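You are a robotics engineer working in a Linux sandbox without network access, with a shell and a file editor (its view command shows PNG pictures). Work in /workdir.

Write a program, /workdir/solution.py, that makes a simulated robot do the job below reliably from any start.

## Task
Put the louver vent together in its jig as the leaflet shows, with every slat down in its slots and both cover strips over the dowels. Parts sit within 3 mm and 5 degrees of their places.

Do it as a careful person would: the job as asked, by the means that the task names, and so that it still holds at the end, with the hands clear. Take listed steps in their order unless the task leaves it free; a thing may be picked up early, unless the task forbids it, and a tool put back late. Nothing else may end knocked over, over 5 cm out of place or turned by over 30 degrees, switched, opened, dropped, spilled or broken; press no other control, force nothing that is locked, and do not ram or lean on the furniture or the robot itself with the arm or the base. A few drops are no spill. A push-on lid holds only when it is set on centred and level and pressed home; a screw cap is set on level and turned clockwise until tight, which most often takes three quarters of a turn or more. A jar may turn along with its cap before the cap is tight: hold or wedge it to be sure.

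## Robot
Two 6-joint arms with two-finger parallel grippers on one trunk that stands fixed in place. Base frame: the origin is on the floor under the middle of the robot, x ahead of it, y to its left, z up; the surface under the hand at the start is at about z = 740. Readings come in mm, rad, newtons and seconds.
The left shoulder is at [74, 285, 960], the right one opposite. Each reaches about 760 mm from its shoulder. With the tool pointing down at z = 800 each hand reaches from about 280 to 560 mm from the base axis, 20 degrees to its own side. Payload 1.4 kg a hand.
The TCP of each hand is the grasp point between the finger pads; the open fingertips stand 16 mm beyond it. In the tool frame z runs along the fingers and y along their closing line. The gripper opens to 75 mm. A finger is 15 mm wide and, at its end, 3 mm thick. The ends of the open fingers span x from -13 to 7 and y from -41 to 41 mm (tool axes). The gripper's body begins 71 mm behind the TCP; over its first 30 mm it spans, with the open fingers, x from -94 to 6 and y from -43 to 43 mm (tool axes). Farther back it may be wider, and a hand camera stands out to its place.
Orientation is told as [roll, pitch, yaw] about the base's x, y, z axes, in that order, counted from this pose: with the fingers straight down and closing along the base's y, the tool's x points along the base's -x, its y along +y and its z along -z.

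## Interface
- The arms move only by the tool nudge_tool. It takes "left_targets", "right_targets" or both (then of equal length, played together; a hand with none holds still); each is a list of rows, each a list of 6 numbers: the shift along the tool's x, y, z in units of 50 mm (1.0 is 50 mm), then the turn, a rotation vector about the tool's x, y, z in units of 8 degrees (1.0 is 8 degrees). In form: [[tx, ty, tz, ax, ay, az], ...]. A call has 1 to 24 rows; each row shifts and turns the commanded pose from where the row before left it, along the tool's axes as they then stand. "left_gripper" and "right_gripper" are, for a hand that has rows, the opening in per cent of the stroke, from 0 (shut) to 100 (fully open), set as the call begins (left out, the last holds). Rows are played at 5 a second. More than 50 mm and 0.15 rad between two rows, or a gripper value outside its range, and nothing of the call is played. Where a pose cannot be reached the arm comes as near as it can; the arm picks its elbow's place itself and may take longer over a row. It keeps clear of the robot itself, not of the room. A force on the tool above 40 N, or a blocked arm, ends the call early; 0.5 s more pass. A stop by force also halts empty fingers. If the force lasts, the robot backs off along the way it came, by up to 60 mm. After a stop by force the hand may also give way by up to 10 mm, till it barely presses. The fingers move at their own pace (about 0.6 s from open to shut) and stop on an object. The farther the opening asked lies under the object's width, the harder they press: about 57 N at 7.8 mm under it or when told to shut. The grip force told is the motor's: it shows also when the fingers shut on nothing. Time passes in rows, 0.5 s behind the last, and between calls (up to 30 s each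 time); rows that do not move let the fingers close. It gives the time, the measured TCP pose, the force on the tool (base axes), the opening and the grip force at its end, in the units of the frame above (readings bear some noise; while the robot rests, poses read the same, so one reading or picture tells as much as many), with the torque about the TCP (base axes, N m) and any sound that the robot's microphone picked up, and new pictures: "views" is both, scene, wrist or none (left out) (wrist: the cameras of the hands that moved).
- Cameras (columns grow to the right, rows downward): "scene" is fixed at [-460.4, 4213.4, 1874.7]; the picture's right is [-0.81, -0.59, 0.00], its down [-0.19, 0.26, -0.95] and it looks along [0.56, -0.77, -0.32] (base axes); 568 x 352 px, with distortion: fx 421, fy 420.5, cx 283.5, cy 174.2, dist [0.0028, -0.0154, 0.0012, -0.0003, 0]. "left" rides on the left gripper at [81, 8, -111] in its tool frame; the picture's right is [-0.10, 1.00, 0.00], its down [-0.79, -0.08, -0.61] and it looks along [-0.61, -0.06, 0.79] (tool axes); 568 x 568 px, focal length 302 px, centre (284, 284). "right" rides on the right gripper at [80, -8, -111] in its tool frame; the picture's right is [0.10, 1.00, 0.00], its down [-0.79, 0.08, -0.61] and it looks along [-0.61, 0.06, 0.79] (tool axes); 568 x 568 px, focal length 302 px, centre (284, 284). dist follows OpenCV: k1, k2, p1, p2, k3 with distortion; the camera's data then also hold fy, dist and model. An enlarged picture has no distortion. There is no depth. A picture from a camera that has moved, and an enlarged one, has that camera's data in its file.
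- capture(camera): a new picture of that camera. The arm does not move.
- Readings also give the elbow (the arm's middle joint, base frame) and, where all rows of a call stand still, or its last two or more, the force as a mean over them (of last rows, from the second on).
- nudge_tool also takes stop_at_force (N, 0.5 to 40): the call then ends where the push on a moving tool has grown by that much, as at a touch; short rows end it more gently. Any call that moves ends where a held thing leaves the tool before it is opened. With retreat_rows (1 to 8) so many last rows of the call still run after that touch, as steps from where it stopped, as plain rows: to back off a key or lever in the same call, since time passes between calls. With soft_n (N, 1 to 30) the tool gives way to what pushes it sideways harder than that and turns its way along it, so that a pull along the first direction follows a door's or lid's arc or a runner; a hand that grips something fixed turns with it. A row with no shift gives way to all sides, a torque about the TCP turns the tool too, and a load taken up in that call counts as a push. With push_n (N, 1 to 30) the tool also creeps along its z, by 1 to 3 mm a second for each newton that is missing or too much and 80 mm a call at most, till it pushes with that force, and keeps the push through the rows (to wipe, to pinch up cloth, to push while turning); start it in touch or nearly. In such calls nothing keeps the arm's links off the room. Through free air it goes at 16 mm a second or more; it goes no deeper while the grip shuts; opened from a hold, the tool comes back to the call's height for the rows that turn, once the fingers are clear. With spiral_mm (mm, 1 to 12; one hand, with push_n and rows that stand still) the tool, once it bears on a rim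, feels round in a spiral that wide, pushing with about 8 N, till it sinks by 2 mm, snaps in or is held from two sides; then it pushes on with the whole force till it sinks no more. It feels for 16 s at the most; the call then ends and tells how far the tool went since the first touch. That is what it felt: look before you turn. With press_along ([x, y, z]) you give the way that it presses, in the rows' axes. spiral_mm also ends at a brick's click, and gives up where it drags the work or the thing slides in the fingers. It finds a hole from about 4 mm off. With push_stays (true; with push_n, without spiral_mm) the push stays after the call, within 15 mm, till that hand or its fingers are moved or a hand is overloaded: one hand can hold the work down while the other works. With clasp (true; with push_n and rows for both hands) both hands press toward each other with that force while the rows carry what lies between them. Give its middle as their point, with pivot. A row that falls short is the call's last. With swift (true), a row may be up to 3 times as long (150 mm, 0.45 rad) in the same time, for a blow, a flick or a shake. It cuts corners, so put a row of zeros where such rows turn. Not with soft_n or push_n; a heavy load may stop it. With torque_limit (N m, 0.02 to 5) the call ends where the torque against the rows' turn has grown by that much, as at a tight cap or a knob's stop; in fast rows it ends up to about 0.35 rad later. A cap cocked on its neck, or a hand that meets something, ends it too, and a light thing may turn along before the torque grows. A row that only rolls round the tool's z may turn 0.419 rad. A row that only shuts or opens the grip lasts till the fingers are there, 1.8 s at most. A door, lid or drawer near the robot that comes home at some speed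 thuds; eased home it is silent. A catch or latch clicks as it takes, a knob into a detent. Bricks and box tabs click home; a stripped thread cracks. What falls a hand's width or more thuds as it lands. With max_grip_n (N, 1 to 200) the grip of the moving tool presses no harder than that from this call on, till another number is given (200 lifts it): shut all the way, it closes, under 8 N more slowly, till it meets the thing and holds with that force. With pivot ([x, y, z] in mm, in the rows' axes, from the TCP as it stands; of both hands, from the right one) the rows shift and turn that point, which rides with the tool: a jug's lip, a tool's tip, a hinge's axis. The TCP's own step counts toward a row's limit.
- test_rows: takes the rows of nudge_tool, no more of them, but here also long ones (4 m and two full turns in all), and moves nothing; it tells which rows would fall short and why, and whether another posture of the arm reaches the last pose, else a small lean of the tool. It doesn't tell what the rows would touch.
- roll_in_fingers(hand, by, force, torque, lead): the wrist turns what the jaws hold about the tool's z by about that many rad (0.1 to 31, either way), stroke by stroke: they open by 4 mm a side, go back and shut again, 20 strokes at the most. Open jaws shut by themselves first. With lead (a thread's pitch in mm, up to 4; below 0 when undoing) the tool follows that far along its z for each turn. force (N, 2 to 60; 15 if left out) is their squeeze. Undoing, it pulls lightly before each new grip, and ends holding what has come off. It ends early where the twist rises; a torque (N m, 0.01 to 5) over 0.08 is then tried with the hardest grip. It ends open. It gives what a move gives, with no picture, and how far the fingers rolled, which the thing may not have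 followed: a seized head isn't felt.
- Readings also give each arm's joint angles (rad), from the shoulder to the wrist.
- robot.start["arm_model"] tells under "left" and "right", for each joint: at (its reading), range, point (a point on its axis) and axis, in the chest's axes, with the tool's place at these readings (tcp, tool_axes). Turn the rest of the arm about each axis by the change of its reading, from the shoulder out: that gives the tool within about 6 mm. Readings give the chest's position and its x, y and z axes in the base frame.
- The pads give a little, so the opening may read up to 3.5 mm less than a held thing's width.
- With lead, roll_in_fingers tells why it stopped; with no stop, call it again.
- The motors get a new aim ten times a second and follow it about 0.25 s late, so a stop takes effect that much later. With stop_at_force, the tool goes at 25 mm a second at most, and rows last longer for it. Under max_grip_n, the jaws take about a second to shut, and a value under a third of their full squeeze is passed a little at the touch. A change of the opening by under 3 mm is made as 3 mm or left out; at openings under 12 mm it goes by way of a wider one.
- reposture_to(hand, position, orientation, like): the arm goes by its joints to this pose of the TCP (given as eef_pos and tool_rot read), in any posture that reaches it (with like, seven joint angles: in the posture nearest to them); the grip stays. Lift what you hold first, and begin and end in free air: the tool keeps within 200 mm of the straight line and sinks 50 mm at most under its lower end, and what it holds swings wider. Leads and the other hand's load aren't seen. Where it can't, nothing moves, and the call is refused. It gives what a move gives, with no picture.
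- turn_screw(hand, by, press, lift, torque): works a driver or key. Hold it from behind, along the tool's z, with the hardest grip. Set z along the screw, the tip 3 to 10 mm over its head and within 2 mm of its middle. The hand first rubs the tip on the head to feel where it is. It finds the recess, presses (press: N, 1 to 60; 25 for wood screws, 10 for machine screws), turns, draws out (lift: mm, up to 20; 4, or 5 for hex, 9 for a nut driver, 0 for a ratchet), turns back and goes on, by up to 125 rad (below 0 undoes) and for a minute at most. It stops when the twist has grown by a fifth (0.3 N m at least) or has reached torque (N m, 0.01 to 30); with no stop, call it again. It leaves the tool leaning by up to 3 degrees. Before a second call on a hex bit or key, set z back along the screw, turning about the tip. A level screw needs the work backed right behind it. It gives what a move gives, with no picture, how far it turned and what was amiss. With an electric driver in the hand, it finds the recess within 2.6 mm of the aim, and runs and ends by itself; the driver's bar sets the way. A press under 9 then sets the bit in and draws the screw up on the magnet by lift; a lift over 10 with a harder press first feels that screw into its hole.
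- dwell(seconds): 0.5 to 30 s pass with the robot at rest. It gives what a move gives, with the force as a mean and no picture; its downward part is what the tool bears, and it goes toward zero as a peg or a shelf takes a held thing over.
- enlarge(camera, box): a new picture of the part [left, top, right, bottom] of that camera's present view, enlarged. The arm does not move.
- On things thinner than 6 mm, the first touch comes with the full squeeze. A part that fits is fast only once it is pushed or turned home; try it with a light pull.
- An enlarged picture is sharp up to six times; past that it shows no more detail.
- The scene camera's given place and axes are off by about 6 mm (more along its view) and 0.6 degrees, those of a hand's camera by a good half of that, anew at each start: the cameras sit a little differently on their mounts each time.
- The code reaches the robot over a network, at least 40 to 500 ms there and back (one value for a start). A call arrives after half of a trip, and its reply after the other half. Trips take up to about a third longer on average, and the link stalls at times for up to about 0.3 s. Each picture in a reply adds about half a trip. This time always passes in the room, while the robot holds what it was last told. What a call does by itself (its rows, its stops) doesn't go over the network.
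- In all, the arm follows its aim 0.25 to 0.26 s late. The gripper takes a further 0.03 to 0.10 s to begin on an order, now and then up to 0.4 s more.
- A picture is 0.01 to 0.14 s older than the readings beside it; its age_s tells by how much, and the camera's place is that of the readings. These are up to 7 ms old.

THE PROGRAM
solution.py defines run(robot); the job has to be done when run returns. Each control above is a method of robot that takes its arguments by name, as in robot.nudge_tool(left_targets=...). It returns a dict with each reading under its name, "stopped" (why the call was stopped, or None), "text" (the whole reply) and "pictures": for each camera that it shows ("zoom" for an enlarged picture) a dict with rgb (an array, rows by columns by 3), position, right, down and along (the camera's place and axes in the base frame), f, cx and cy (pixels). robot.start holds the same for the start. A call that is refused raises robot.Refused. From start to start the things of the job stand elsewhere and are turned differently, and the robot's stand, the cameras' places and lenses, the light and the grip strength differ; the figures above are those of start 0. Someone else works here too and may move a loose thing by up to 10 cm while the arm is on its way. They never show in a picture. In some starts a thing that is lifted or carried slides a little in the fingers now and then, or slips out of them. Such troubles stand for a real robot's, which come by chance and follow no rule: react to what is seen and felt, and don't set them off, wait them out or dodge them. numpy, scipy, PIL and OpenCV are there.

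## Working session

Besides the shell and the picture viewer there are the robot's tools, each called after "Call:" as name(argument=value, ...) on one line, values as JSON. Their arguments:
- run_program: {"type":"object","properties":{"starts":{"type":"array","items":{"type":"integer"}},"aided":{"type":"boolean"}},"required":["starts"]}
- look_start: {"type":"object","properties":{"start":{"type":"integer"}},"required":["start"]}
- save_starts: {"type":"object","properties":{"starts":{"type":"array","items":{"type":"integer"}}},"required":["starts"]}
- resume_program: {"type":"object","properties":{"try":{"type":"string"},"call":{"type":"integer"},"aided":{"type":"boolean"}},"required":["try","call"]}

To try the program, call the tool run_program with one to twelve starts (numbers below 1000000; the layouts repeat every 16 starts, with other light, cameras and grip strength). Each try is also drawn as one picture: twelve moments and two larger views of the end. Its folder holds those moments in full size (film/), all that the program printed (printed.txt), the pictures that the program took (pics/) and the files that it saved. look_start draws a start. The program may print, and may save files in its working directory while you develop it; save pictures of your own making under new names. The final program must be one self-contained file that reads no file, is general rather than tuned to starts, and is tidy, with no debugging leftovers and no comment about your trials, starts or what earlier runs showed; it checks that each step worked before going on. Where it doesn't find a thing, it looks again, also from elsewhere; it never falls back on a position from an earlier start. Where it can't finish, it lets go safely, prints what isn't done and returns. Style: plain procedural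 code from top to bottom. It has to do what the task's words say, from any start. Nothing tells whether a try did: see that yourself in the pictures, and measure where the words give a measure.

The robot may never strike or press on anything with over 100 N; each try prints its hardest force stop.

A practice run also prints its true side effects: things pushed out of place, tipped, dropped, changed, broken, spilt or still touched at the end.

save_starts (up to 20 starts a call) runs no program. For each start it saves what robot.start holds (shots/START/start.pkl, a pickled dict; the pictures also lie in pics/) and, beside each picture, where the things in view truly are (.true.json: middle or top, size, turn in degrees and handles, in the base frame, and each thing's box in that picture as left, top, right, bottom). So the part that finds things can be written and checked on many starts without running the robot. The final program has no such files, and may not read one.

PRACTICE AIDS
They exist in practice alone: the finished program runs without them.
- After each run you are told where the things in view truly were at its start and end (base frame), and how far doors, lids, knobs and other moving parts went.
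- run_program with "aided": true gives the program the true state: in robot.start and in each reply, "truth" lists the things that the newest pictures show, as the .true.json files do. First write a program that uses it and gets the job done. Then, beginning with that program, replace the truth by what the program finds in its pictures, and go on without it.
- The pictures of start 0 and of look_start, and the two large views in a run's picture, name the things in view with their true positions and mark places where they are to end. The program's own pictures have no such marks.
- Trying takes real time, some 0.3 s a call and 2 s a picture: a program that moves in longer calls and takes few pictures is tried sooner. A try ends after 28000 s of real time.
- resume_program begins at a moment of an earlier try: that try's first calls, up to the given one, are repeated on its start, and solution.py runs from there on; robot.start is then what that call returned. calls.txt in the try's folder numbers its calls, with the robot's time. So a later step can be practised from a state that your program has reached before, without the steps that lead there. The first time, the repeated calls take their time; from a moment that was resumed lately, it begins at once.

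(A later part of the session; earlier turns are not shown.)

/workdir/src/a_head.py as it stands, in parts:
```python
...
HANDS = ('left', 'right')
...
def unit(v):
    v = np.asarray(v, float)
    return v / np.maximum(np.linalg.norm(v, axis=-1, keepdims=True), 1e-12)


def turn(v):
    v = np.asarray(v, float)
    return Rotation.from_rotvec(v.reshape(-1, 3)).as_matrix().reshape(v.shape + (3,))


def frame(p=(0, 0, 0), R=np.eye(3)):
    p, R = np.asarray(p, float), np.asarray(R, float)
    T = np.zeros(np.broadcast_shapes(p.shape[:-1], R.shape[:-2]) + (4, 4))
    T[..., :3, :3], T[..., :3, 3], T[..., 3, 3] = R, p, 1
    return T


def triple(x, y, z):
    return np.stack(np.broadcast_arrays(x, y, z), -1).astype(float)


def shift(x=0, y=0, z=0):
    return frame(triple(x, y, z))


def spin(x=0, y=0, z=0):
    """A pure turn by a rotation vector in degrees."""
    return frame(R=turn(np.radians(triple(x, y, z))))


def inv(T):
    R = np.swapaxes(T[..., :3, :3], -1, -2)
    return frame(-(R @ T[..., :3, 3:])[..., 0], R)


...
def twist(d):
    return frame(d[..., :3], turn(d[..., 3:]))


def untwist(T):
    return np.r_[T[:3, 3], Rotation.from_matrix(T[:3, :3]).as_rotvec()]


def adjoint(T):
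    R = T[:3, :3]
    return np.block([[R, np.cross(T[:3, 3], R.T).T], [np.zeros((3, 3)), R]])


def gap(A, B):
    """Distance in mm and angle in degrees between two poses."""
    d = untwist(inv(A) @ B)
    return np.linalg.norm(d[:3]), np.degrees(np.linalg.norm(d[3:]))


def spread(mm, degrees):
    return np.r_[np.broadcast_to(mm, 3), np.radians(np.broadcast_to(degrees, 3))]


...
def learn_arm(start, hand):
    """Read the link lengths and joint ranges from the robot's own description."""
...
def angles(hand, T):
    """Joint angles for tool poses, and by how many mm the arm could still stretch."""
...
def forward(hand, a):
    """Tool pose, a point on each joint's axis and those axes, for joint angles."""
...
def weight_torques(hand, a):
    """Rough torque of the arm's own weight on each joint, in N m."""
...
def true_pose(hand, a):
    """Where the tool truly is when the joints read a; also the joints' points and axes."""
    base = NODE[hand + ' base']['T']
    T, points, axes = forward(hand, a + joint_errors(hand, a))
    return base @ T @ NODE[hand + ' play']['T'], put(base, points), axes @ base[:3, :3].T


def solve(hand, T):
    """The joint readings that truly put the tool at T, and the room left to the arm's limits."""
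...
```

```bash
cd /workdir; cat src/a_head.py > solution.py; cat >> solution.py <<'EOF'
import pickle
R0=np.diag([-1.,1,-1])
def tp(p,rpy): return frame(p,Rotation.from_euler('xyz',rpy,degrees=True).as_matrix()@R0)
def run(robot):
    LOG=[robot.start];cmd={}
    for h in HANDS:
        learn_arm(robot.start,h);cmd[h]=tp(robot.start[h+'_eef_pos'],np.degrees(robot.start[h+'_tool_rot']))
    for h,p,r in [('right',(300,-280,960),(0,0,0)),('left',(310,100,960),(0,0,0)),('left',(450,130,935),(0,-5,-10)),('left',(420,170,940),(0,10,55)),('left',(440,330,950),(0,5,-65)),('left',(450,380,940),(0,5,60)),('left',(390,470,940),(0,0,20)),('left',(310,420,965),(0,5,0)),
  ('right',(310,-30,950),(0,-3,20)),('right',(430,-150,935),(0,5,85)),('right',(440,-380,940),(0,10,75)),('right',(480,-260,935),(0,-5,0)),('right',(415,-300,940),(0,10,-55)),('right',(285,-270,960),(0,10,0))]:
        a0=angles(h,cmd[h])[0];a1=angles(h,tp(p,r))[0]
        n=int(np.ceil(max(np.abs(a1-a0).max()/.1,gap(cmd[h],tp(p,r))[0]/40,gap(cmd[h],tp(p,r))[1]/7)))
        Ts=forward(h,np.linspace(a0,a1,n+1))[0];rows=[]
        for T in Ts[1:]:
            rows.append((untwist(inv(cmd[h])@T)/spread(50,8)).tolist());cmd[h]=T
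        rows+=[[0.]*6]*3
        while rows:
            q=robot.nudge_tool(**{h+'_targets':rows[:24],h+'_gripper':0},**({'views':'wrist'} if len(rows)<=24 and p[1]!=-280 else {}));rows=rows[24:]
            if 'reach' in q['text']: print('short',p);cmd[h]=tp(q[h+'_eef_pos'],np.degrees(q[h+'_tool_rot']))
        q['cmd']=cmd[h];LOG.append(q)
    pickle.dump(LOG,open('log.pkl','wb'))
EOF
```

```text
(no output)
```

Call:
run_program(starts=[8,9,10,11,12,13,14,15], aided=true)

```text
start 8: the program ran to its end; ended at 54 s after 15 calls; force stops 0; side effects: none; picture: runs/008_start8/film.png
truly, at the start (base frame, mm): slotted stile middle [526.0, 78.0, 759.0], turned -89.0 degrees; short rail middle [491.0, -271.0, 759.0], turned -95.0 degrees; cover strip middle [424.0, 434.0, 746.0], turned 0.0 degrees; slotted stile middle [366.0, 341.0, 759.0], turned -8.0 degrees; short rail middle [664.0, -325.0, 759.0], turned 46.0 degrees; cover strip middle [424.0, 551.0, 746.0], turned -20.0 degrees; louver slat middle [197.0, -249.0, 766.0], turned 90.0 degrees; louver slat middle [225.0, -248.0, 766.0], turned 90.0 degrees; louver slat middle [253.0, -246.0, 766.0], turned 90.0 degrees; louver slat middle [281.0, -245.0, 766.0], turned 90.0 degrees; louver slat middle [309.0, -244.0, 766.0], turned 90.0 degrees; louver slat middle [337.0, -242.0, 766.0], turned 90.0 degrees; louver slat middle [365.0, -241.0, 766.0], turned 90.0 degrees; louver slat middle [393.0, -239.0, 766.0], turned 90.0 degrees; dowel middle [257.0, -383.0, 774.0], turned -110.0 degrees; dowel middle [299.0, -399.0, 774.0], turned -110.0 degrees
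truly, at the end (base frame, mm): slotted stile middle [526.0, 78.0, 759.0], turned -89.0 degrees; short rail middle [491.0, -271.0, 759.0], turned -95.0 degrees; cover strip middle [424.0, 434.0, 746.0], turned 0.0 degrees; slotted stile middle [366.0, 341.0, 759.0], turned -8.0 degrees; short rail middle [664.0, -325.0, 759.0], turned 46.0 degrees; cover strip middle [424.0, 551.0, 746.0], turned -20.0 degrees; louver slat middle [197.0, -249.0, 766.0], turned 90.0 degrees; louver slat middle [225.0, -248.0, 766.0], turned 90.0 degrees; louver slat middle [253.0, -246.0, 766.0], turned 90.0 degrees; louver slat middle [281.0, -245.0, 766.0], turned 90.0 degrees; louver slat middle [309.0, -244.0, 766.0], turned 90.0 degrees; louver slat middle [337.0, -242.0, 766.0], turned 90.0 degrees; louver slat middle [365.0, -241.0, 766.0], turned 90.0 degrees; louver slat middle [393.0, -239.0, 766.0], turned 90.0 degrees; dowel middle [257.0, -383.0, 774.0], turned -110.0 degrees; dowel middle [299.0, -399.0, 774.0], turned -110.0 degrees

start 9: the program ran to its end; ended at 50 s after 15 calls; force stops 0; side effects: none; picture: runs/008_start9/film.png
truly, at the start (base frame, mm): slotted stile middle [437.0, 255.0, 759.0], turned 0.0 degrees; short rail middle [416.0, -517.0, 759.0], turned -179.0 degrees; cover strip middle [465.0, 441.0, 746.0], turned -4.0 degrees; slotted stile middle [409.0, 325.0, 759.0], turned 0.0 degrees; short rail middle [654.0, -322.0, 759.0], turned 91.0 degrees; cover strip middle [518.0, 526.0, 746.0], turned 2.0 degrees; louver slat middle [250.0, -273.0, 766.0], turned 90.0 degrees; louver slat middle [278.0, -273.0, 766.0], turned 90.0 degrees; louver slat middle [306.0, -273.0, 766.0], turned 90.0 degrees; louver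 slat middle [334.0, -273.0, 766.0], turned 90.0 degrees; louver slat middle [362.0, -273.0, 766.0], turned 90.0 degrees; louver slat middle [390.0, -273.0, 766.0], turned 90.0 degrees; louver slat middle [418.0, -273.0, 766.0], turned 90.0 degrees; louver slat middle [446.0, -274.0, 766.0], turned 90.0 degrees; dowel middle [354.0, -446.0, 774.0], turned -78.0 degrees; dowel middle [398.0, -437.0, 774.0], turned -78.0 degrees
truly, at the end (base frame, mm): slotted stile middle [437.0, 255.0, 759.0], turned 0.0 degrees; short rail middle [416.0, -517.0, 759.0], turned -179.0 degrees; cover strip middle [465.0, 441.0, 746.0], turned -4.0 degrees; slotted stile middle [409.0, 325.0, 759.0], turned 0.0 degrees; short rail middle [654.0, -322.0, 759.0], turned 91.0 degrees; cover strip middle [518.0, 526.0, 746.0], turned 2.0 degrees; louver slat middle [250.0, -273.0, 766.0], turned 90.0 degrees; louver slat middle [278.0, -273.0, 766.0], turned 90.0 degrees; louver slat middle [306.0, -273.0, 766.0], turned 90.0 degrees; louver slat middle [334.0, -273.0, 766.0], turned 90.0 degrees; louver slat middle [362.0, -273.0, 766.0], turned 90.0 degrees; louver slat middle [390.0, -273.0, 766.0], turned 90.0 degrees; louver slat middle [418.0, -273.0, 766.0], turned 90.0 degrees; louver slat middle [446.0, -274.0, 766.0], turned 90.0 degrees; dowel middle [354.0, -446.0, 774.0], turned -78.0 degrees; dowel middle [398.0, -437.0, 774.0], turned -78.0 degrees

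start 10: the program ran to its end; ended at 46 s after 15 calls; force stops 0; side effects: none; picture: runs/008_start10/film.png
truly, at the start (base frame, mm): slotted stile middle [537.0, 358.0, 759.0], turned -3.0 degrees; short rail middle [616.0, -233.0, 759.0], turned -94.0 degrees; cover strip middle [536.0, 512.0, 746.0], turned -1.0 degrees; slotted stile middle [529.0, 447.0, 759.0], turned 0.0 degrees; short rail middle [788.0, -321.0, 759.0], turned -51.0 degrees; cover strip middle [575.0, 600.0, 746.0], turned -2.0 degrees; louver slat middle [358.0, -195.0, 766.0], turned 178.0 degrees; louver slat middle [386.0, -197.0, 766.0], turned 176.0 degrees; louver slat middle [414.0, -199.0, 766.0], turned 176.0 degrees; louver slat middle [442.0, -201.0, 766.0], turned 178.0 degrees; louver slat middle [470.0, -203.0, 766.0], turned 178.0 degrees; louver slat middle [498.0, -205.0, 766.0], turned 176.0 degrees; louver slat middle [526.0, -207.0, 766.0], turned 178.0 degrees; louver slat middle [554.0, -209.0, 766.0], turned 178.0 degrees; dowel middle [371.0, -351.0, 774.0], turned -86.0 degrees; dowel middle [416.0, -348.0, 774.0], turned -86.0 degrees
truly, at the end (base frame, mm): slotted stile middle [537.0, 358.0, 759.0], turned -3.0 degrees; short rail middle [616.0, -233.0, 759.0], turned -94.0 degrees; cover strip middle [536.0, 512.0, 746.0], turned -1.0 degrees; slotted stile middle [529.0, 447.0, 759.0], turned 0.0 degrees; short rail middle [788.0, -321.0, 759.0], turned -51.0 degrees; cover strip middle [575.0, 600.0, 746.0], turned -2.0 degrees; louver slat middle [358.0, -195.0, 766.0], turned 178.0 degrees; louver slat middle [386.0, -197.0, 766.0], turned 176.0 degrees; louver slat middle [414.0, -199.0, 766.0], turned 176.0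 degrees; louver slat middle [442.0, -201.0, 766.0], turned 178.0 degrees; louver slat middle [470.0, -203.0, 766.0], turned 178.0 degrees; louver slat middle [498.0, -205.0, 766.0], turned 176.0 degrees; louver slat middle [526.0, -207.0, 766.0], turned 178.0 degrees; louver slat middle [554.0, -209.0, 766.0], turned 178.0 degrees; dowel middle [371.0, -351.0, 774.0], turned -86.0 degrees; dowel middle [416.0, -348.0, 774.0], turned -86.0 degrees

start 11: the program ran to its end; ended at 50 s after 15 calls; force stops 0; side effects: none; picture: runs/008_start11/film.png
truly, at the start (base frame, mm): slotted stile middle [416.0, 300.0, 759.0], turned 2.0 degrees; short rail middle [636.0, -193.0, 759.0], turned -90.0 degrees; cover strip middle [426.0, 448.0, 746.0], turned 2.0 degrees; slotted stile middle [453.0, 378.0, 759.0], turned 5.0 degrees; short rail middle [515.0, -253.0, 759.0], turned -91.0 degrees; cover strip middle [536.0, 577.0, 746.0], turned -27.0 degrees; louver slat middle [264.0, -221.0, 766.0], turned 90.0 degrees; louver slat middle [292.0, -222.0, 766.0], turned 90.0 degrees; louver slat middle [320.0, -223.0, 766.0], turned 90.0 degrees; louver slat middle [348.0, -224.0, 766.0], turned 90.0 degrees; louver slat middle [376.0, -225.0, 766.0], turned 90.0 degrees; louver slat middle [404.0, -226.0, 766.0], turned 90.0 degrees; louver slat middle [432.0, -227.0, 766.0], turned 90.0 degrees; louver slat middle [460.0, -228.0, 766.0], turned 90.0 degrees; dowel middle [356.0, -414.0, 774.0], turned -97.0 degrees; dowel middle [400.0, -419.0, 774.0], turned -97.0 degrees
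truly, at the end (base frame, mm): slotted stile middle [416.0, 300.0, 759.0], turned 2.0 degrees; short rail middle [636.0, -193.0, 759.0], turned -90.0 degrees; cover strip middle [426.0, 448.0, 746.0], turned 2.0 degrees; slotted stile middle [453.0, 378.0, 759.0], turned 5.0 degrees; short rail middle [515.0, -253.0, 759.0], turned -91.0 degrees; cover strip middle [536.0, 577.0, 746.0], turned -27.0 degrees; louver slat middle [264.0, -221.0, 766.0], turned 90.0 degrees; louver slat middle [292.0, -222.0, 766.0], turned 90.0 degrees; louver slat middle [320.0, -223.0, 766.0], turned 90.0 degrees; louver slat middle [348.0, -224.0, 766.0], turned 90.0 degrees; louver slat middle [376.0, -225.0, 766.0], turned 90.0 degrees; louver slat middle [404.0, -226.0, 766.0], turned 90.0 degrees; louver slat middle [432.0, -227.0, 766.0], turned 90.0 degrees; louver slat middle [460.0, -228.0, 766.0], turned 90.0 degrees; dowel middle [356.0, -414.0, 774.0], turned -97.0 degrees; dowel middle [400.0, -419.0, 774.0], turned -97.0 degrees

start 12: the program ran to its end; ended at 46 s after 15 calls; force stops 0; side effects: none; picture: runs/008_start12/film.png
truly, at the start (base frame, mm): slotted stile middle [387.0, 343.0, 759.0], turned -3.0 degrees; short rail middle [355.0, -423.0, 759.0], turned 176.0 degrees; cover strip middle [356.0, 502.0, 746.0], turned 1.0 degrees; slotted stile middle [399.0, 425.0, 759.0], turned 0.0 degrees; short rail middle [523.0, -299.0, 759.0], turned -95.0 degrees; cover strip middle [423.0, 619.0, 746.0], turned -172.0 degrees; louver slat middle [227.0, -202.0, 766.0], turned 178.0 degrees; louver slat middle [255.0, -199.0, 766.0], turned 178.0 degrees; louver slat middle [283.0, -196.0, 766.0], turned 178.0 degrees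; louver slat middle [311.0, -193.0, 766.0], turned 178.0 degrees; louver slat middle [339.0, -190.0, 766.0], turned 178.0 degrees; louver slat middle [367.0, -187.0, 766.0], turned 178.0 degrees; louver slat middle [394.0, -184.0, 766.0], turned 178.0 degrees; louver slat middle [422.0, -181.0, 766.0], turned 178.0 degrees; dowel middle [265.0, -360.0, 774.0], turned -85.0 degrees; dowel middle [310.0, -356.0, 774.0], turned -85.0 degrees
truly, at the end (base frame, mm): slotted stile middle [387.0, 343.0, 759.0], turned -3.0 degrees; short rail middle [355.0, -423.0, 759.0], turned 176.0 degrees; cover strip middle [356.0, 502.0, 746.0], turned 1.0 degrees; slotted stile middle [399.0, 425.0, 759.0], turned 0.0 degrees; short rail middle [523.0, -299.0, 759.0], turned -95.0 degrees; cover strip middle [423.0, 619.0, 746.0], turned -172.0 degrees; louver slat middle [227.0, -202.0, 766.0], turned 178.0 degrees; louver slat middle [255.0, -199.0, 766.0], turned 178.0 degrees; louver slat middle [283.0, -196.0, 766.0], turned 178.0 degrees; louver slat middle [311.0, -193.0, 766.0], turned 178.0 degrees; louver slat middle [339.0, -190.0, 766.0], turned 178.0 degrees; louver slat middle [367.0, -187.0, 766.0], turned 178.0 degrees; louver slat middle [394.0, -184.0, 766.0], turned 178.0 degrees; louver slat middle [422.0, -181.0, 766.0], turned 178.0 degrees; dowel middle [265.0, -360.0, 774.0], turned -85.0 degrees; dowel middle [310.0, -356.0, 774.0], turned -85.0 degrees

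start 13: the program ran to its end; ended at 47 s after 15 calls; force stops 0; side effects: none; picture: runs/008_start13/film.png
truly, at the start (base frame, mm): slotted stile middle [546.0, 346.0, 759.0], turned -3.0 degrees; short rail middle [606.0, -193.0, 759.0], turned -92.0 degrees; cover strip middle [569.0, 505.0, 746.0], turned 4.0 degrees; slotted stile middle [533.0, 430.0, 759.0], turned -4.0 degrees; short rail middle [687.0, -204.0, 759.0], turned 97.0 degrees; cover strip middle [570.0, 579.0, 746.0], turned 4.0 degrees; louver slat middle [349.0, -180.0, 766.0], turned 178.0 degrees; louver slat middle [377.0, -181.0, 766.0], turned 178.0 degrees; louver slat middle [405.0, -181.0, 766.0], turned 176.0 degrees; louver slat middle [433.0, -182.0, 766.0], turned 178.0 degrees; louver slat middle [461.0, -183.0, 766.0], turned 178.0 degrees; louver slat middle [488.0, -184.0, 766.0], turned 176.0 degrees; louver slat middle [516.0, -185.0, 766.0], turned 178.0 degrees; louver slat middle [544.0, -186.0, 766.0], turned 178.0 degrees; dowel middle [425.0, -411.0, 774.0], turned -72.0 degrees; dowel middle [468.0, -396.0, 774.0], turned -72.0 degrees
truly, at the end (base frame, mm): slotted stile middle [546.0, 346.0, 759.0], turned -3.0 degrees; short rail middle [606.0, -193.0, 759.0], turned -92.0 degrees; cover strip middle [569.0, 505.0, 746.0], turned 4.0 degrees; slotted stile middle [533.0, 430.0, 759.0], turned -4.0 degrees; short rail middle [687.0, -204.0, 759.0], turned 97.0 degrees; cover strip middle [570.0, 579.0, 746.0], turned 4.0 degrees; louver slat middle [349.0, -180.0, 766.0], turned 178.0 degrees; louver slat middle [377.0, -181.0, 766.0], turned 178.0 degrees; louver slat middle [405.0, -181.0, 766.0], turned 176.0 degrees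; louver slat middle [433.0, -182.0, 766.0], turned 178.0 degrees; louver slat middle [461.0, -183.0, 766.0], turned 178.0 degrees; louver slat middle [488.0, -184.0, 766.0], turned 176.0 degrees; louver slat middle [516.0, -185.0, 766.0], turned 178.0 degrees; louver slat middle [544.0, -186.0, 766.0], turned 178.0 degrees; dowel middle [425.0, -411.0, 774.0], turned -72.0 degrees; dowel middle [468.0, -396.0, 774.0], turned -72.0 degrees

start 14: the program ran to its end; ended at 45 s after 15 calls; force stops 0; side effects: none; picture: runs/008_start14/film.png
truly, at the start (base frame, mm): slotted stile middle [361.0, 310.0, 759.0], turned -4.0 degrees; short rail middle [458.0, -300.0, 759.0], turned -91.0 degrees; cover strip middle [377.0, 443.0, 746.0], turned -1.0 degrees; slotted stile middle [390.0, 379.0, 759.0], turned -1.0 degrees; short rail middle [635.0, -261.0, 759.0], turned -118.0 degrees; cover strip middle [421.0, 541.0, 746.0], turned -167.0 degrees; louver slat middle [200.0, -233.0, 766.0], turned 178.0 degrees; louver slat middle [228.0, -235.0, 766.0], turned 176.0 degrees; louver slat middle [256.0, -237.0, 766.0], turned 176.0 degrees; louver slat middle [284.0, -239.0, 766.0], turned 178.0 degrees; louver slat middle [312.0, -241.0, 766.0], turned 178.0 degrees; louver slat middle [340.0, -243.0, 766.0], turned 176.0 degrees; louver slat middle [368.0, -245.0, 766.0], turned 178.0 degrees; louver slat middle [396.0, -247.0, 766.0], turned 178.0 degrees; dowel middle [235.0, -383.0, 774.0], turned -93.0 degrees; dowel middle [280.0, -385.0, 774.0], turned -93.0 degrees
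truly, at the end (base frame, mm): slotted stile middle [361.0, 310.0, 759.0], turned -4.0 degrees; short rail middle [458.0, -300.0, 759.0], turned -91.0 degrees; cover strip middle [377.0, 443.0, 746.0], turned -1.0 degrees; slotted stile middle [390.0, 379.0, 759.0], turned -1.0 degrees; short rail middle [635.0, -261.0, 759.0], turned -118.0 degrees; cover strip middle [421.0, 541.0, 746.0], turned -167.0 degrees; louver slat middle [200.0, -233.0, 766.0], turned 178.0 degrees; louver slat middle [228.0, -235.0, 766.0], turned 176.0 degrees; louver slat middle [256.0, -237.0, 766.0], turned 176.0 degrees; louver slat middle [284.0, -239.0, 766.0], turned 178.0 degrees; louver slat middle [312.0, -241.0, 766.0], turned 178.0 degrees; louver slat middle [340.0, -243.0, 766.0], turned 176.0 degrees; louver slat middle [368.0, -245.0, 766.0], turned 178.0 degrees; louver slat middle [396.0, -247.0, 766.0], turned 178.0 degrees; dowel middle [235.0, -383.0, 774.0], turned -93.0 degrees; dowel middle [280.0, -385.0, 774.0], turned -93.0 degrees

start 15: the program ran to its end; ended at 50 s after 15 calls; force stops 0; side effects: none; picture: runs/008_start15/film.png
truly, at the start (base frame, mm): slotted stile middle [366.0, 361.0, 759.0], turned 1.0 degrees; short rail middle [497.0, -257.0, 759.0], turned -77.0 degrees; cover strip middle [367.0, 510.0, 746.0], turned -178.0 degrees; slotted stile middle [368.0, 432.0, 759.0], turned -1.0 degrees; short rail middle [683.0, -227.0, 759.0], turned -100.0 degrees; cover strip middle [359.0, 579.0, 746.0], turned -3.0 degrees; louver slat middle [203.0, -201.0, 766.0], turned -48.0 degrees; louver slat middle [231.0, -198.0, 766.0], turned -14.0 degrees; louver slat middle [259.0, -196.0, 766.0], turned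 -14.0 degrees; louver slat middle [286.0, -194.0, 766.0], turned -48.0 degrees; louver slat middle [314.0, -192.0, 766.0], turned -48.0 degrees; louver slat middle [342.0, -190.0, 766.0], turned -14.0 degrees; louver slat middle [370.0, -188.0, 766.0], turned -48.0 degrees; louver slat middle [398.0, -186.0, 766.0], turned -48.0 degrees; dowel middle [264.0, -372.0, 774.0], turned -103.0 degrees; dowel middle [308.0, -382.0, 774.0], turned -103.0 degrees
truly, at the end (base frame, mm): slotted stile middle [366.0, 361.0, 759.0], turned 1.0 degrees; short rail middle [497.0, -257.0, 759.0], turned -77.0 degrees; cover strip middle [367.0, 510.0, 746.0], turned -178.0 degrees; slotted stile middle [368.0, 432.0, 759.0], turned -1.0 degrees; short rail middle [683.0, -227.0, 759.0], turned -100.0 degrees; cover strip middle [359.0, 579.0, 746.0], turned -3.0 degrees; louver slat middle [203.0, -201.0, 766.0], turned -48.0 degrees; louver slat middle [231.0, -198.0, 766.0], turned -14.0 degrees; louver slat middle [259.0, -196.0, 766.0], turned -14.0 degrees; louver slat middle [286.0, -194.0, 766.0], turned -48.0 degrees; louver slat middle [314.0, -192.0, 766.0], turned -48.0 degrees; louver slat middle [342.0, -190.0, 766.0], turned -14.0 degrees; louver slat middle [370.0, -188.0, 766.0], turned -48.0 degrees; louver slat middle [398.0, -186.0, 766.0], turned -48.0 degrees; dowel middle [264.0, -372.0, 774.0], turned -103.0 degrees; dowel middle [308.0, -382.0, 774.0], turned -103.0 degrees
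```

```bash
cd /workdir; cat > src/b_models.py <<'EOF'


# ---------------------------------------------------------------- shapes of the things
# A part's frame lies in its middle, x along it and z up as it sits in the vent. The jig's frame
# lies on the table, x away from the robot and y to the left.

BOARD = 12.6                   # the jig's floor over the table
STOP = (121.0, 169.0, 12.8)    # inner faces of the red stops, and their height
PAD = (81.0, 129.0, 3.0)       # the raised middle of the jig
HOLE = (101.0, 149.0)          # the dowels' places
SLANT = 40.0                   # of the slots from upright, in degrees
SLOT_TOPS = -92.3 + 30.54 * np.arange(8)
SLOT_WIDTH = 9.2               # along the stile
SLOT_FLOOR = -13.6
# Sections of a finger: height in the tool frame, its back edge and its thickness.
FINGER = np.array([(16, -9, 3), (8, -17, 4.5), (0, -25, 6), (-10, -36, 9), (-20, -47, 13),
                   (-32, -60, 19), (-44, -73, 25), (-57, -94, 28)], float)
FINGER_FRONT = 7.0


def hull(points):
    planes = ConvexHull(np.array(points, float)).equations
    return planes[np.unique(np.round(planes, 4), axis=0, return_index=True)[1]]


def corners(half):
    return np.array(list(itertools.product((-1, 1), repeat=3))) * half


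def block(xs, ys, zs):
    return hull(list(itertools.product(xs, ys, zs)))


def line(a, b, n, weight=1.0):
    """Edge samples: rows of place, direction and weight."""
    a, b = np.array(a, float), np.array(b, float)
    inset = 1 / max(np.linalg.norm(b - a), 4)
    t = inset + (1 - 2 * inset) * (np.arange(n) + 0.5) / n
    return np.c_[a + t[:, None] * (b - a), np.tile(unit(b - a), (n, 1)), np.full(n, weight)]


def loop(points, counts, weight=1.0):
    return np.vstack([line(points[k], points[(k + 1) % len(points)], n, weight)
                      for k, n in enumerate(counts) if n])


def rim(x, y, z, counts, weight=1.0):
    return loop([(x, y, z), (-x, y, z), (-x, -y, z), (x, -y, z)], counts * 2, weight)


def ring(x, z, radius):
    t = np.arange(12) * np.pi / 6
    return np.c_[triple(x + radius * np.cos(t), radius * np.sin(t), z), triple(-np.sin(t), np.cos(t), 0), 1 + 0 * t]


def bar(half, along, across):
    x, y, z = half
    edges = [rim(x, y, h, [along, across]) for h in (z, -z)]
    edges += [line((a, b, -z), (a, b, z), max(2, int(z / 3))) for a in (-x, x) for b in (-y, y)]
    return edges, [block((-x, x), (-y, y), (-z, z))]


def jig_shape():
    x, y, height = STOP
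    edges, solids = [], []
    for sx, sy in itertools.product((-1, 1), repeat=2):
        outline = np.array([(x, y), (x - 51.5, y), (x - 51.5, y + 17), (x + 17, y + 17),
                            (x + 17, y - 50.5), (x, y - 50.5)]) * (sx, sy)
        heights = (BOARD, BOARD + height)
        edges += [loop([(*p, z) for p in outline], [6, 3, 8, 8, 3, 6]) for z in heights]
        edges += [line((*p, heights[0]), (*p, heights[1]), 2) for p in outline[1:]]
        solids += [block(outline[[1, 3], 0], outline[[1, 3], 1], heights),
                   block(outline[[3, 5], 0], outline[[3, 5], 1], heights)]
    edges += [rim(*PAD[:2], BOARD + PAD[2], [10, 16], 0.5), rim(141.8, 190.0, BOARD, [10, 16], 0.5)]
    return edges, solids


def stile_shape(side):
    """The slots open toward side * y and their tops lean toward +x."""
    out, face, back = -19 * side, 19 * side, 9 * side
    lean = (19 - SLOT_FLOOR) * np.tan(np.radians(SLANT))
    edges = [line((-130, out, 19), (130, out, 19), 26)]
    edges += [line((-168, y, -19), (168, y, -19), 16, 0.5) for y in (out, face)]
    solids = [block((-168, 168), (out, back), (-19, 0)), block((-130, 130), (out, back), (-19, 19)),
              block((-168, 168), (out, face), (-19, SLOT_FLOOR))]
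    for s in (-1, 1):
        edges += [line((130 * s, out, 19), (130 * s, face, 19), 6), ring(HOLE[1] * s, 0, 5),
                  loop([(130 * s, out, 0), (168 * s, out, 0), (168 * s, face, 0), (130 * s, face, 0)], [5, 6, 5, 0])]
        for y in (out, face):
            edges += [line((130 * s, y, 0), (130 * s, y, 19), 3), line((168 * s, y, -19), (168 * s, y, 0), 3)]
        solids.append(block((130 * s, 168 * s), (out, face), (-19, 0)))
    for a, b in zip(SLOT_TOPS - SLOT_WIDTH / 2, SLOT_TOPS + SLOT_WIDTH / 2):
        edges += [loop([(a, face, 19), (a, back, 19), (b, back, 19), (b, face, 19)], [2, 2, 2, 0]),
                  loop([(a, face, 19), (a - lean, face, SLOT_FLOOR), (b - lean, face, SLOT_FLOOR), (b, face, 19)],
                       [4, 1, 4, 0])]
    for a, b in zip(np.r_[-130, SLOT_TOPS + SLOT_WIDTH / 2], np.r_[SLOT_TOPS - SLOT_WIDTH / 2, 130]):
        edges.append(line((a, face, 19), (b, face, 19), 3))
        section = [(x, 19) for x in (a, b)] + [(x - lean * (abs(x) < 130), SLOT_FLOOR) for x in (a, b)]
        solids.append(hull([(x, y, z) for x, z in section for y in (back, face)]))
    return edges, solids


def rail_shape():
    edges = [rim(120, 19, 19, [24, 6])]
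    for s in (-1, 1):
        edges += [ring(HOLE[0] * s, 19, 5), line((-81.7, 19 * s, -19), (81.7, 19 * s, -19), 10, 0.5),
                  loop([(81.7 * s, -19, 0), (120 * s, -19, 0), (120 * s, 19, 0), (81.7 * s, 19, 0)], [4, 4, 4, 0])]
        for y in (-19, 19):
            edges += [line((81.7 * s, y, 0), (81.7 * s, y, -19), 3), line((120 * s, y, 19), (120 * s, y, 0), 3)]
    return edges, [block((-120, 120), (-19, 19), (0, 19)), block((-81.7, 81.7), (-19, 19), (-19, 19))]


def dowel_shape():
    """Its outline as seen from +z; the model is turned about x to face each camera."""
    edges = [line((-27, y, 0), (27, y, 0), 14) for y in (-5, 5)]
    return edges, [block((-29, 29), (-3.5, 3.5), (-3.5, 3.5))]


def leaflet_shape():
    foot, top = [(x, y, -132.5) for x in (-210, 210) for y in (-96.5, 96.5)], [(-210, 0, 132.5), (210, 0, 132.5)]
    edges = [line(foot[k], foot[k + 2], 40) for k in (0, 1)]
    edges += [line(p, top[k // 2], 24) for k, p in enumerate(foot)]
    return edges, [hull(foot + top)]


def finger_shape(side):
    points = [(x, side * y, z) for z, back, thick in FINGER for x in (back, FINGER_FRONT) for y in (0, thick)]
    edges = [line((FINGER_FRONT, side * a[2], a[0]), (FINGER_FRONT, side * b[2], b[0]), 4)
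             for a, b in zip(FINGER[:5], FINGER[1:6])]
    return edges, [hull(points)]


def build_models():
    strip = bar((168, 17, 6), 28, 5)
    strip[0].extend(ring(HOLE[1] * s, 6, 5.6) for s in (-1, 1))
    palm = [block((-94, 8), (-62, 62), (-101, -55)), block((-90, 2), (-46, 46), (-215, -100))]
    shapes = {
        'jig': (jig_shape(), (142, 190, BOARD)),
        'near stile': (stile_shape(1), (168, 19, 19)),
        'far stile': (stile_shape(-1), (168, 19, 19)),
        'rail': (rail_shape(), (120, 19, 19)),
        'strip': (strip, (168, 17, 6)),
        'slat': (bar((91.5, 3, 18), 18, 2), (91.5, 3, 18)),
        'dowel': (dowel_shape(), (29, 5, 5)),
        'comb': (bar((70, 112, 10), 6, 8), (70, 112, 10)),
        'block': (bar((90, 19, 11), 16, 4), (90, 19, 11)),
        'leaflet': (leaflet_shape(), (210, 96.5, 132.5)),
        'finger+': (finger_shape(1), (94, 28, 57)),
        'finger-': (finger_shape(-1), (94, 28, 57)),
        'palm': (([np.zeros((0, 7))], palm), (94, 62, 215)),
    }
    for kind, ((edges, solids), half) in shapes.items():
        most = max(len(s) for s in solids)
        padded = [np.pad(s, ((0, most - len(s)), (0, 0)), 'edge') for s in solids]
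        MODEL[kind] = dict(edges=np.vstack(edges), solids=np.array(padded), half=np.array(half, float))
EOF
cat > src/c_filter.py <<'EOF'


# ---------------------------------------------------------------- the filter
# Each node is a frame that hangs on a parent: the floor (None), a hand or another node. Its error
# is a twist in its own axes. A hand's true pose follows from its reading and the arm's errors.

PLAY = spread(0.8, 0.14)       # what the arm's error model leaves over at any one posture
LENS = {'left': (81, 8, -111), 'right': (81, -8, -111)}


def new_states(sigmas):
    P = JOB['P']
    JOB['P'] = np.pad(P, (0, len(sigmas)))
    at = slice(len(P), len(P) + len(sigmas))
    JOB['P'][at, at] = np.diag(np.square(sigmas))
    return at


def set_node(name, parent, T, sigmas, kind=None):
    """Make a node, or start it afresh, at the pose T in its parent's frame."""
    if name not in NODE:
        NODE[name] = dict(at=new_states(sigmas), kind=kind)
    at, P = NODE[name]['at'], JOB['P']
    P[at], P[:, at] = 0, 0
    P[at, at] = np.diag(np.square(sigmas))
    NODE[name].update(parent=parent, T=T, known=True)


def loosen(name, sigmas):
    at = NODE[name]['at']
    JOB['P'][at, at] += np.diag(np.square(sigmas))


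def start_filter(start):
    JOB.update(P=np.zeros((0, 0)), rng=np.random.default_rng(1))
    for hand in HANDS:
        learn_arm(start, hand)
        ARM[hand].update(read=reading(start, hand), at=new_states([0.035] * 6 + [0, 0.003, 0.004, 0.02, 0.03, 0.03]))
        set_node(hand + ' base', None, np.eye(4), spread(5, 0.9))
        set_node(hand + ' play', None, np.eye(4), PLAY)
        mount = inv(ARM[hand]['read']) @ camera_pose(start['pictures'][hand])
        set_node(hand + ' camera', hand, mount, spread(3, 0.45))
    take_reading(start)


def reading(reply, hand):
    R = Rotation.from_euler('xyz', reply[hand + '_tool_rot']).as_matrix() @ np.diag([-1.0, 1.0, -1.0])
    return frame(reply[hand + '_eef_pos'], R)


def camera_pose(picture):
    axes = np.c_[picture['right'], picture['down'], picture['along']]
    return frame(picture['position'], Rotation.from_matrix(axes).as_matrix())


def take_reading(reply):
    """Follow the arms to their new readings; the farther one went, the less its play is known."""
    JOB['reply'] = {key: value for key, value in reply.items() if key != 'pictures'}
    for hand in HANDS:
        arm, play = ARM[hand], NODE[hand + ' play']
        T = reading(reply, hand)
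        mm, degrees = gap(arm['read'], T)
        keep = np.exp(-mm / 250 - degrees / 45)
        play['T'] = twist(keep * untwist(play['T']))
        JOB['P'][play['at']] *= keep
        JOB['P'][:, play['at']] *= keep
        loosen(hand + ' play', PLAY * np.sqrt(1 - keep ** 2))
        arm.update(read=T, angles=angles(hand, T)[0], width=reply[hand + '_width'], true=None)


def tool_state(hand):
    arm = ARM[hand]
    if arm['true'] is None:
        T, points, axes = true_pose(hand, arm['angles'])
        joints = np.c_[np.cross(points, axes), axes].T
        arm['true'] = T, np.c_[joints, joints * weight_torques(hand, arm['angles'])]
    return arm['true']


def pose(name):
    if name is None:
        return np.eye(4)
    if name in HANDS:
        return tool_state(name)[0]
    return pose(NODE[name]['parent']) @ NODE[name]['T']


def influence(name):
    """How a frame's pose in the room moves with each state of the filter."""
    if name is None:
        return np.zeros((6, len(JOB['P'])))
    if name in HANDS:
        B = influence(name + ' base')
        B[:, NODE[name + ' play']['at']] = adjoint(pose(name))
        B[:, ARM[name]['at']] = tool_state(name)[1]
        return B
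    B = influence(NODE[name]['parent'])
    B[:, NODE[name]['at']] += adjoint(pose(name))
    return B


def relation(name, other, offset=np.eye(4)):
    """How the twist of a frame against another moves with the states, in the first one's axes."""
    return adjoint(inv(pose(name) @ offset)) @ (influence(name) - influence(other))


def absorb(A, H, g, floor):
    """Take in a measurement of the twist A x, given by its information H and gradient g."""
    P = JOB['P']
    PA = P @ A.T
    K = PA @ np.linalg.inv(np.eye(6) + H @ (A @ PA + np.diag(floor ** 2)))
    dx = K @ g
    P -= K @ H @ PA.T
    JOB['P'] = (P + P.T) / 2
    for node in NODE.values():
        node['T'] = node['T'] @ twist(dx[node['at']])
    for arm in ARM.values():
        arm.update(errors=arm['errors'] + dx[arm['at']], true=None)


def snapshot():
    return JOB['P'].copy(), {k: dict(v) for k, v in NODE.items()}, {k: dict(v) for k, v in ARM.items()}


def restore(saved):
    JOB['P'] = saved[0].copy()
    for table, kept in zip((NODE, ARM), saved[1:]):
        table.clear()
        table.update({k: dict(v) for k, v in kept.items()})


def things():
    return [name for name, node in NODE.items() if node['kind'] and node['known']]
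EOF
cat > src/d_vision.py <<'EOF'


# ---------------------------------------------------------------- fitting edges to pictures

FREE_ROWS = 392                # below this row the hand's own body fills its picture
FIT_FLOOR = spread(0.12, 0.04)


def make_view(hand, picture):
    rgb = np.asarray(picture['rgb'])
    return dict(hand=hand, reply=JOB['reply'], f=picture['f'], centre=np.array([picture['cx'], picture['cy']]) - 0.5,
                log=np.log(rgb.astype(np.float32) + 12), horizon=(FREE_ROWS - 284) / 302)


def project(view, points):
    return view['f'] * points[..., :2] / np.maximum(points[..., 2:], 1) + view['centre']


def in_picture(view, points, border=4):
    pixels = project(view, points)
    inside = ((pixels > border) & (pixels < len(view['log']) - 1 - border)).all(-1)
    return inside & (points[..., 2] > 30) & (points[..., 1] < view['horizon'] * points[..., 2])


def finger_offsets(width):
    return {'finger+': shift(y=width / 2), 'finger-': shift(y=-width / 2)}


def hand_bodies(T, width, own=False):
    """What a hand hides, as pose, kind and margin."""
    bodies = [(T @ offset, kind, 2.0) for kind, offset in finger_offsets(width).items()]
    return bodies if own else bodies + [(T, 'palm', 2.0)]


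def bodies_in_room(hand):
    bodies = [(pose(name), NODE[name]['kind'], -0.3) for name in things()]
    for h in HANDS:
        bodies += hand_bodies(pose(h), ARM[h]['width'], h == hand)
    return bodies


def hidden(eye, points, bodies):
    """True where the line of sight from the eye to a point passes through a body."""
    hit = np.zeros(len(points), bool)
    rays = unit(points - eye)
    for T, kind, margin in bodies:
        model, to = MODEL[kind], T[:3, 3] - eye
        near = ~hit & (to @ to - np.maximum(rays @ to, 0) ** 2 < 1.1 * model['half'] @ model['half'])
        if near.any():
            normals = model['solids'][..., :3]
            outside = normals @ (-to @ T[:3, :3]) + model['solids'][..., 3] - margin
            rate = np.einsum('nk,spk->nsp', (points[near] - eye) @ T[:3, :3], normals)
            t = -outside / np.where(np.abs(rate) < 1e-9, 1e-9, rate)
            enter, leave = np.where(rate <= -1e-9, t, 0).max(2), np.where(rate > -1e-9, t, 1).min(2)
            hit[near] = (np.maximum(enter, 0) < np.minimum(leave, 1)).any(1)
    return hit


def model_edges(kind, T, eye):
    """Edge samples of a thing in its own frame; those of a dowel depend on where it is seen from."""
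    if kind != 'dowel':
        return MODEL[kind]['edges']
    x, y, z = put(inv(T), [eye])[0]
    t = np.radians([-50, -25, 0, 25, 50])
    edges = [MODEL[kind]['edges']]
    for end in (-1, 1):
        side = -1 if x * end > 29 else 1
        radius, reach = (3.2, 29) if abs(x - 29 * end) < np.hypot(y, z) else (5, 27)
        edges.append(np.c_[triple(end * reach, radius * np.sin(t), side * radius * np.cos(t)),
                           triple(0, np.cos(t), -side * np.sin(t)), 1 + 0 * t])
    edges = np.vstack(edges)
    R = turn([np.arctan2(-y, z), 0, 0])
    return np.c_[edges[:, :3] @ R.T, edges[:, 3:6] @ R.T, edges[:, 6]]


def visible_edges(view, C, kind, T, bodies):
    """The samples that the camera at C sees, their pixels and normals, and how a twist moves them."""
    edges = model_edges(kind, T, C[:3, 3])
    seen = inv(C) @ T
    edges = edges[in_picture(view, put(seen, edges[:, :3]))]
    edges = edges[~hidden(C[:3, 3], put(T, edges[:, :3]), bodies)]
    points = put(seen, edges[:, :3])
    tangents = project(view, points + edges[:, 3:6] @ seen[:3, :3].T) - project(view, points)
    long = np.linalg.norm(tangents, axis=1) > 0.15 * view['f'] / points[:, 2]
    edges, points, tangents = edges[long], points[long], unit(tangents[long])
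    normals = np.c_[-tangents[:, 1], tangents[:, 0]]
    pull = np.c_[normals, -(normals * points[:, :2]).sum(1) / points[:, 2]] * view['f'] / points[:, 2:]
    pull = pull @ seen[:3, :3]
    return edges, project(view, points), normals, np.c_[pull, np.cross(edges[:, :3], pull)]


def sample(image, pixels):
    flat = pixels.reshape(len(pixels), -1, 2).astype(np.float32)
    values = cv2.remap(image, flat[..., 0], flat[..., 1], cv2.INTER_LINEAR, borderMode=cv2.BORDER_REPLICATE)
    return values.reshape(pixels.shape[:-1] + image.shape[2:])


def edge_peaks(view, pixels, normals, reach, blur):
    """Offsets and strengths of the clearest steps in the picture along each normal."""
    steps = np.arange(-reach - 3, reach + 3.1, 0.5)
    along = pixels[:, None] + steps[:, None] * normals[:, None]
    sideways = 1.5 * np.c_[normals[:, 1], -normals[:, 0]][:, None]
    profile = sum(sample(view['log'], along + s * sideways) for s in (-1, 0, 1)) / 3
    slope = gaussian_filter1d(profile, 2 * blur, axis=1, order=1)[:, 6:-6] * 2 * blur / 0.9
    slope = np.sqrt((slope ** 2).mean(2))
    inner = slope[:, 1:-1]
    tops = np.where((inner > slope[:, :-2]) & (inner >= slope[:, 2:]) & (inner > 0.012), inner, 0)
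    j = np.argsort(-tops, axis=1)[:, :3 + reach // 6]
    a, b, c, height = (np.take_along_axis(v, j, 1) for v in (slope[:, :-2], inner, slope[:, 2:], tops))
    offsets = (j + 1 + np.clip(0.5 * (a - c) / np.minimum(a - 2 * b + c, -1e-9), -0.5, 0.5)) / 2 - reach
    return offsets, height ** 2 / (height ** 2 + 0.04 ** 2)


def best_draw(offsets, strengths, weights, A, reach, fine):
    """The draw z of the prior whose shifts A z meet the most edges, by annealed sampling."""
    rng, steps = JOB['rng'], np.arange(-reach, reach + 0.1, 0.5)
    rows = np.arange(len(A)) * (len(steps) + 2)
    draws = rng.standard_normal((1500, 6))
    draws[0] = 0
    width = max(np.sqrt((A ** 2).sum(1).mean()) / 3, fine)
    while True:
        table = (strengths[..., None] * np.exp(-0.5 * ((offsets[..., None] - steps) / width) ** 2)).max(1)
        table = np.pad(table * weights[:, None], ((0, 0), (1, 1))).ravel()
        stride = np.linalg.cholesky(np.linalg.inv(3 * A.T @ A / len(A) / width ** 2 + 4 * np.eye(6)))
        for _ in range(2):
            bins = np.clip(np.rint(2 * (draws @ A.T + reach)).astype(int) + 1, 0, len(steps) + 1)
            score = table[bins + rows].sum(1) - 0.7 * (draws ** 2).sum(1)
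            best = draws[np.argsort(-score)[:20]]
            draws = np.repeat(best, 20, 0) + rng.standard_normal((400, 6)) @ stride.T * rng.uniform(0.2, 1.2, (400, 1))
            draws[::20] = best
        if width <= fine:
            return best[0]
        width = max(width / 1.7, fine)


def fit_edges(view, C, kind, T, prior, bodies):
    """Fit one model to a view. Gives the measurement and how well the edges bear it out, or None."""
    d, own = np.zeros(6), [] if kind.startswith('finger') else [kind]
    for first in (True, False):
        moved = T @ twist(d)
        edges, pixels, normals, J = visible_edges(view, C, kind, moved, bodies + [(moved, k, -0.3) for k in own])
        if len(edges) < 10:
            return None
        weights = edges[:, 6]
        scale = view['f'] / np.median(put(inv(C) @ moved, edges[:, :3])[:, 2])
        fine = np.hypot(0.7, 0.3 * scale)
        doubt = np.sqrt(np.einsum('ni,ij,nj->n', J, prior, J).mean()) if first else 0
        reach = int(np.clip(3 * doubt + 3 * fine, 4, 70))
        offsets, strengths = edge_peaks(view, pixels, normals, reach, np.hypot(0.85, 0.25 * scale))
        offsets += (J @ d)[:, None]
        if doubt > fine:
            root = np.linalg.cholesky(prior)
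            d = root @ best_draw(offsets, strengths, weights, J @ root, reach, 1.2 * fine)
        for width in fine * np.array([1.5, 1.2, 1, 1, 1]):
            near = strengths * np.exp(-0.5 * ((offsets - (J @ d)[:, None]) / width) ** 2)
            total = near.sum(1)
            borne = total / (total + 0.15)
            W = J.T * (borne * weights / (1.3 * width) ** 2)
            H, g = W @ J, W @ ((near * offsets).sum(1) / np.maximum(total, 1e-12))
            d = prior @ np.linalg.solve(np.eye(6) + H @ prior, g)
        if np.abs(J @ d).max() < 2 * fine:
            break
    met = near.max(1)
    crosswise = np.abs(J[:, 0]) > 0.5 * np.linalg.norm(J[:, :3], axis=1)
    tally = np.array([[weights[part] @ met[part], weights[part].sum()] for part in (~crosswise, crosswise)])
    return dict(H=H, g=g, twist=d, tally=tally)


def support(tally):
    return tally[:, 0].sum() / (tally[:, 1].sum() + 3)


def measure(view, name, least=0.42):
    """Fit a thing to a view and take the fit in if the picture bears it out. Gives the edge tally."""
    camera, kind, T = view['hand'] + ' camera', NODE[name]['kind'], pose(name)
    C = pose(camera)
    if not in_picture(view, put(inv(C) @ T, MODEL[kind]['edges'][::2, :3])).any():
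        return np.zeros((2, 2))
    A = relation(name, camera)
    bodies = [b for b in bodies_in_room(view['hand']) if b[1] != kind or not np.array_equal(b[0], T)]
    fit = fit_edges(view, C, kind, T, A @ JOB['P'] @ A.T + np.diag(FIT_FLOOR ** 2), bodies)
    if fit is None:
        return np.zeros((2, 2))
    if support(fit['tally']) > least:
        absorb(A, fit['H'], fit['g'], FIT_FLOOR)
    return fit['tally']


def measure_all(view, names=None):
    """Fit the things to a view, those that the camera's place is best fixed by first."""
    take_reading(view['reply'])
    C = inv(pose(view['hand'] + ' camera'))

    def worth(name):
        edges = MODEL[NODE[name]['kind']]['edges']
        own = JOB['P'][NODE[name]['at'], NODE[name]['at']]
        sure = 1 if name == 'jig' else 1 / (1 + np.trace(own[:3, :3]))
        return sure * in_picture(view, put(C @ pose(name), edges[:, :3])).sum()

    names = [n for n in things() if NODE[n]['kind'] not in ('leaflet', 'comb')] if names is None else names
    return {name: measure(view, name) for name in sorted(names, key=worth, reverse=True)}


# ---------------------------------------------------------------- finding things

def on_level(view, pixels, height):
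    """Where the rays through these pixels meet a level plane."""
    C = pose(view['hand'] + ' camera')
    rays = np.concatenate([(pixels - view['centre']) / view['f'], np.ones(pixels.shape[:-1] + (1,))], -1) @ C[:3, :3].T
    return C[:3, 3] + rays * (height - C[2, 3]) / np.minimum(rays[..., 2:], -1e-3)


def sight_jig(view):
    """Find the four red stops in a view and set the filter by them."""
    take_reading(view['reply'])
    r, g, b = cv2.split(cv2.GaussianBlur(view['log'], (0, 0), 0.7))
    _, _, stats, pixels = cv2.connectedComponentsWithStats((r - 2 * g + b > 0.4).astype(np.uint8))
    stops = np.array([(x * 114.7, y * 163.0, BOARD + 10) for x, y in ((1, 1), (-1, 1), (-1, -1), (1, -1))])
    ground = on_level(view, pixels, TABLE + stops[0, 2])
    blobs = [k for k in np.argsort(-stats[:, 4]) if k and stats[k, 4] > 25 and np.hypot(*ground[k, :2]) < 1100][:8]
    lens = np.array([[view['f'], 0, view['centre'][0]], [0, view['f'], view['centre'][1]], [0, 0, 1]])
    C, best = pose(view['hand'] + ' camera'), (5.0, None, None)
    for four in map(list, itertools.permutations(blobs, 4)):
        middle = ground[four].mean(0)
        yaw = np.angle(((ground[four] - middle) @ [1, 1j, 0]) @ (stops @ [1, -1j, 0]))
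        T = shift(*middle[:2], TABLE) @ spin(z=np.degrees(yaw))
        if abs(yaw) < np.pi / 2 and np.abs(put(T, stops) - ground[four]).max() < 70:
            guess = untwist(inv(C) @ T)
            _, turned, at = cv2.solvePnP(stops, pixels[four], lens, None, guess[3:].copy(), guess[:3].copy(), True)
            seen = twist(np.r_[at.ravel(), turned.ravel()])
            miss = np.abs(project(view, put(seen, stops)) - pixels[four]).max()
            if miss < best[0] and gap(inv(C) @ T, seen)[1] < 14:
                best = miss, T, seen
    if best[1] is None:
        return False
    saved, camera = snapshot(), view['hand'] + ' camera'
    if 'jig' not in NODE:
        set_node('jig', None, best[1], spread((60, 60, 0), (0, 0, 10)), 'jig')
    H = np.diag(spread(4, 1.3) ** -2.0)
    for last in (False, False, True):
        P = JOB['P'].copy()
        absorb(relation('jig', camera), H, H @ untwist(inv(pose('jig')) @ pose(camera) @ best[2]), FIT_FLOOR)
        if not last:
            JOB['P'] = P
    if support(measure(view, 'jig')) > 0.5:
        return True
    restore(saved)
    return False
EOF
cat > tools/dev.py <<'EOF'
import os,sys,glob,pickle,time
os.environ['OMP_NUM_THREADS']=os.environ['OPENBLAS_NUM_THREADS']='1'
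for _f in sorted(glob.glob('/workdir/src/*.py')): exec(compile(open(_f).read(),_f,'exec'))
np.set_printoptions(precision=2,suppress=True,linewidth=190)
def rgb_of(v): return np.clip(np.exp(v['log'])-12,0,255).astype(np.uint8)
def draw(v,names=None,scale=1,gamma=.8,fingers=False):
    im=(255*(rgb_of(v)[...,::-1]/255.)**gamma).astype(np.uint8)
    im=cv2.resize(im,None,fx=scale,fy=scale,interpolation=cv2.INTER_CUBIC);C=pose(v['hand']+' camera');B=bodies_in_room(v['hand'])
    L=[(NODE[n]['kind'],pose(n),B) for n in (things() if names is None else names)]
    if fingers: L+=[(k,pose(v['hand'])@o,[]) for k,o in finger_offsets(ARM[v['hand']]['width']).items()]
    for k,T,B in L:
        e,uv,n,J=visible_edges(v,C,k,T,B)
        for p,q in zip((uv+.5)*scale-.5,n):
            t=np.array([q[1],-q[0]])*1.2*scale
            cv2.line(im,tuple(((p-t)*16).astype(int).tolist()),tuple(((p+t)*16).astype(int).tolist()),(0,255,0),1,cv2.LINE_AA,4)
    return im[::-1,::-1]
def sheet(ims,cols,path='/workdir/view/a.jpg',scale=1):
    ims=[cv2.resize(np.ascontiguousarray(i),None,fx=scale,fy=scale,interpolation=cv2.INTER_AREA) for i in ims]
    ims+=[0*ims[0]]*(-len(ims)%cols)
    cv2.imwrite(path,np.vstack([np.hstack(ims[i:i+cols]) for i in range(0,len(ims),cols)]),[1,88])
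def load_survey(run):
    L=pickle.load(open(f'/workdir/runs/{run}/log.pkl','rb'));NODE.clear();ARM.clear();build_models();start_filter(L[0]);V=[]
    for r in L[1:]:
        take_reading(r)
        for h,p in (r.get('pictures') or {}).items(): V.append(make_view(h,p))
    return L,V
EOF
cat > /tmp/t1.py <<'EOF'
exec(open('/workdir/tools/dev.py').read())
for s in range(8,16):
    t=time.time();L,V=load_survey(f'008_start{s}')
    ok=[sight_jig(V[0]),sight_jig(V[7])];S=[]
    for v in V:
        T=measure_all(v)['jig'];S.append(f'{support(T):.2f}/{int(T[:,1].sum())}')
    print(s,ok,untwist(pose('jig'))[[0,1,5]]*[1,1,57.3],*S,round(time.time()-t,1))
    if s==10:
        ims=[]
        for v in V[:12]: take_reading(v['reply']);measure_all(v);ims.append(draw(v,fingers=True))
        sheet(ims,4,scale=.65)
EOF
python3 /tmp/t1.py
```

```text
Traceback (most recent call last):
  File "/tmp/t1.py", line 6, in <module>
    T=measure_all(v)['jig'];S.append(f'{support(T):.2f}/{int(T[:,1].sum())}')
      ~~~~~~~~~~~~~~^^^^^^^
KeyError: 'jig'
```

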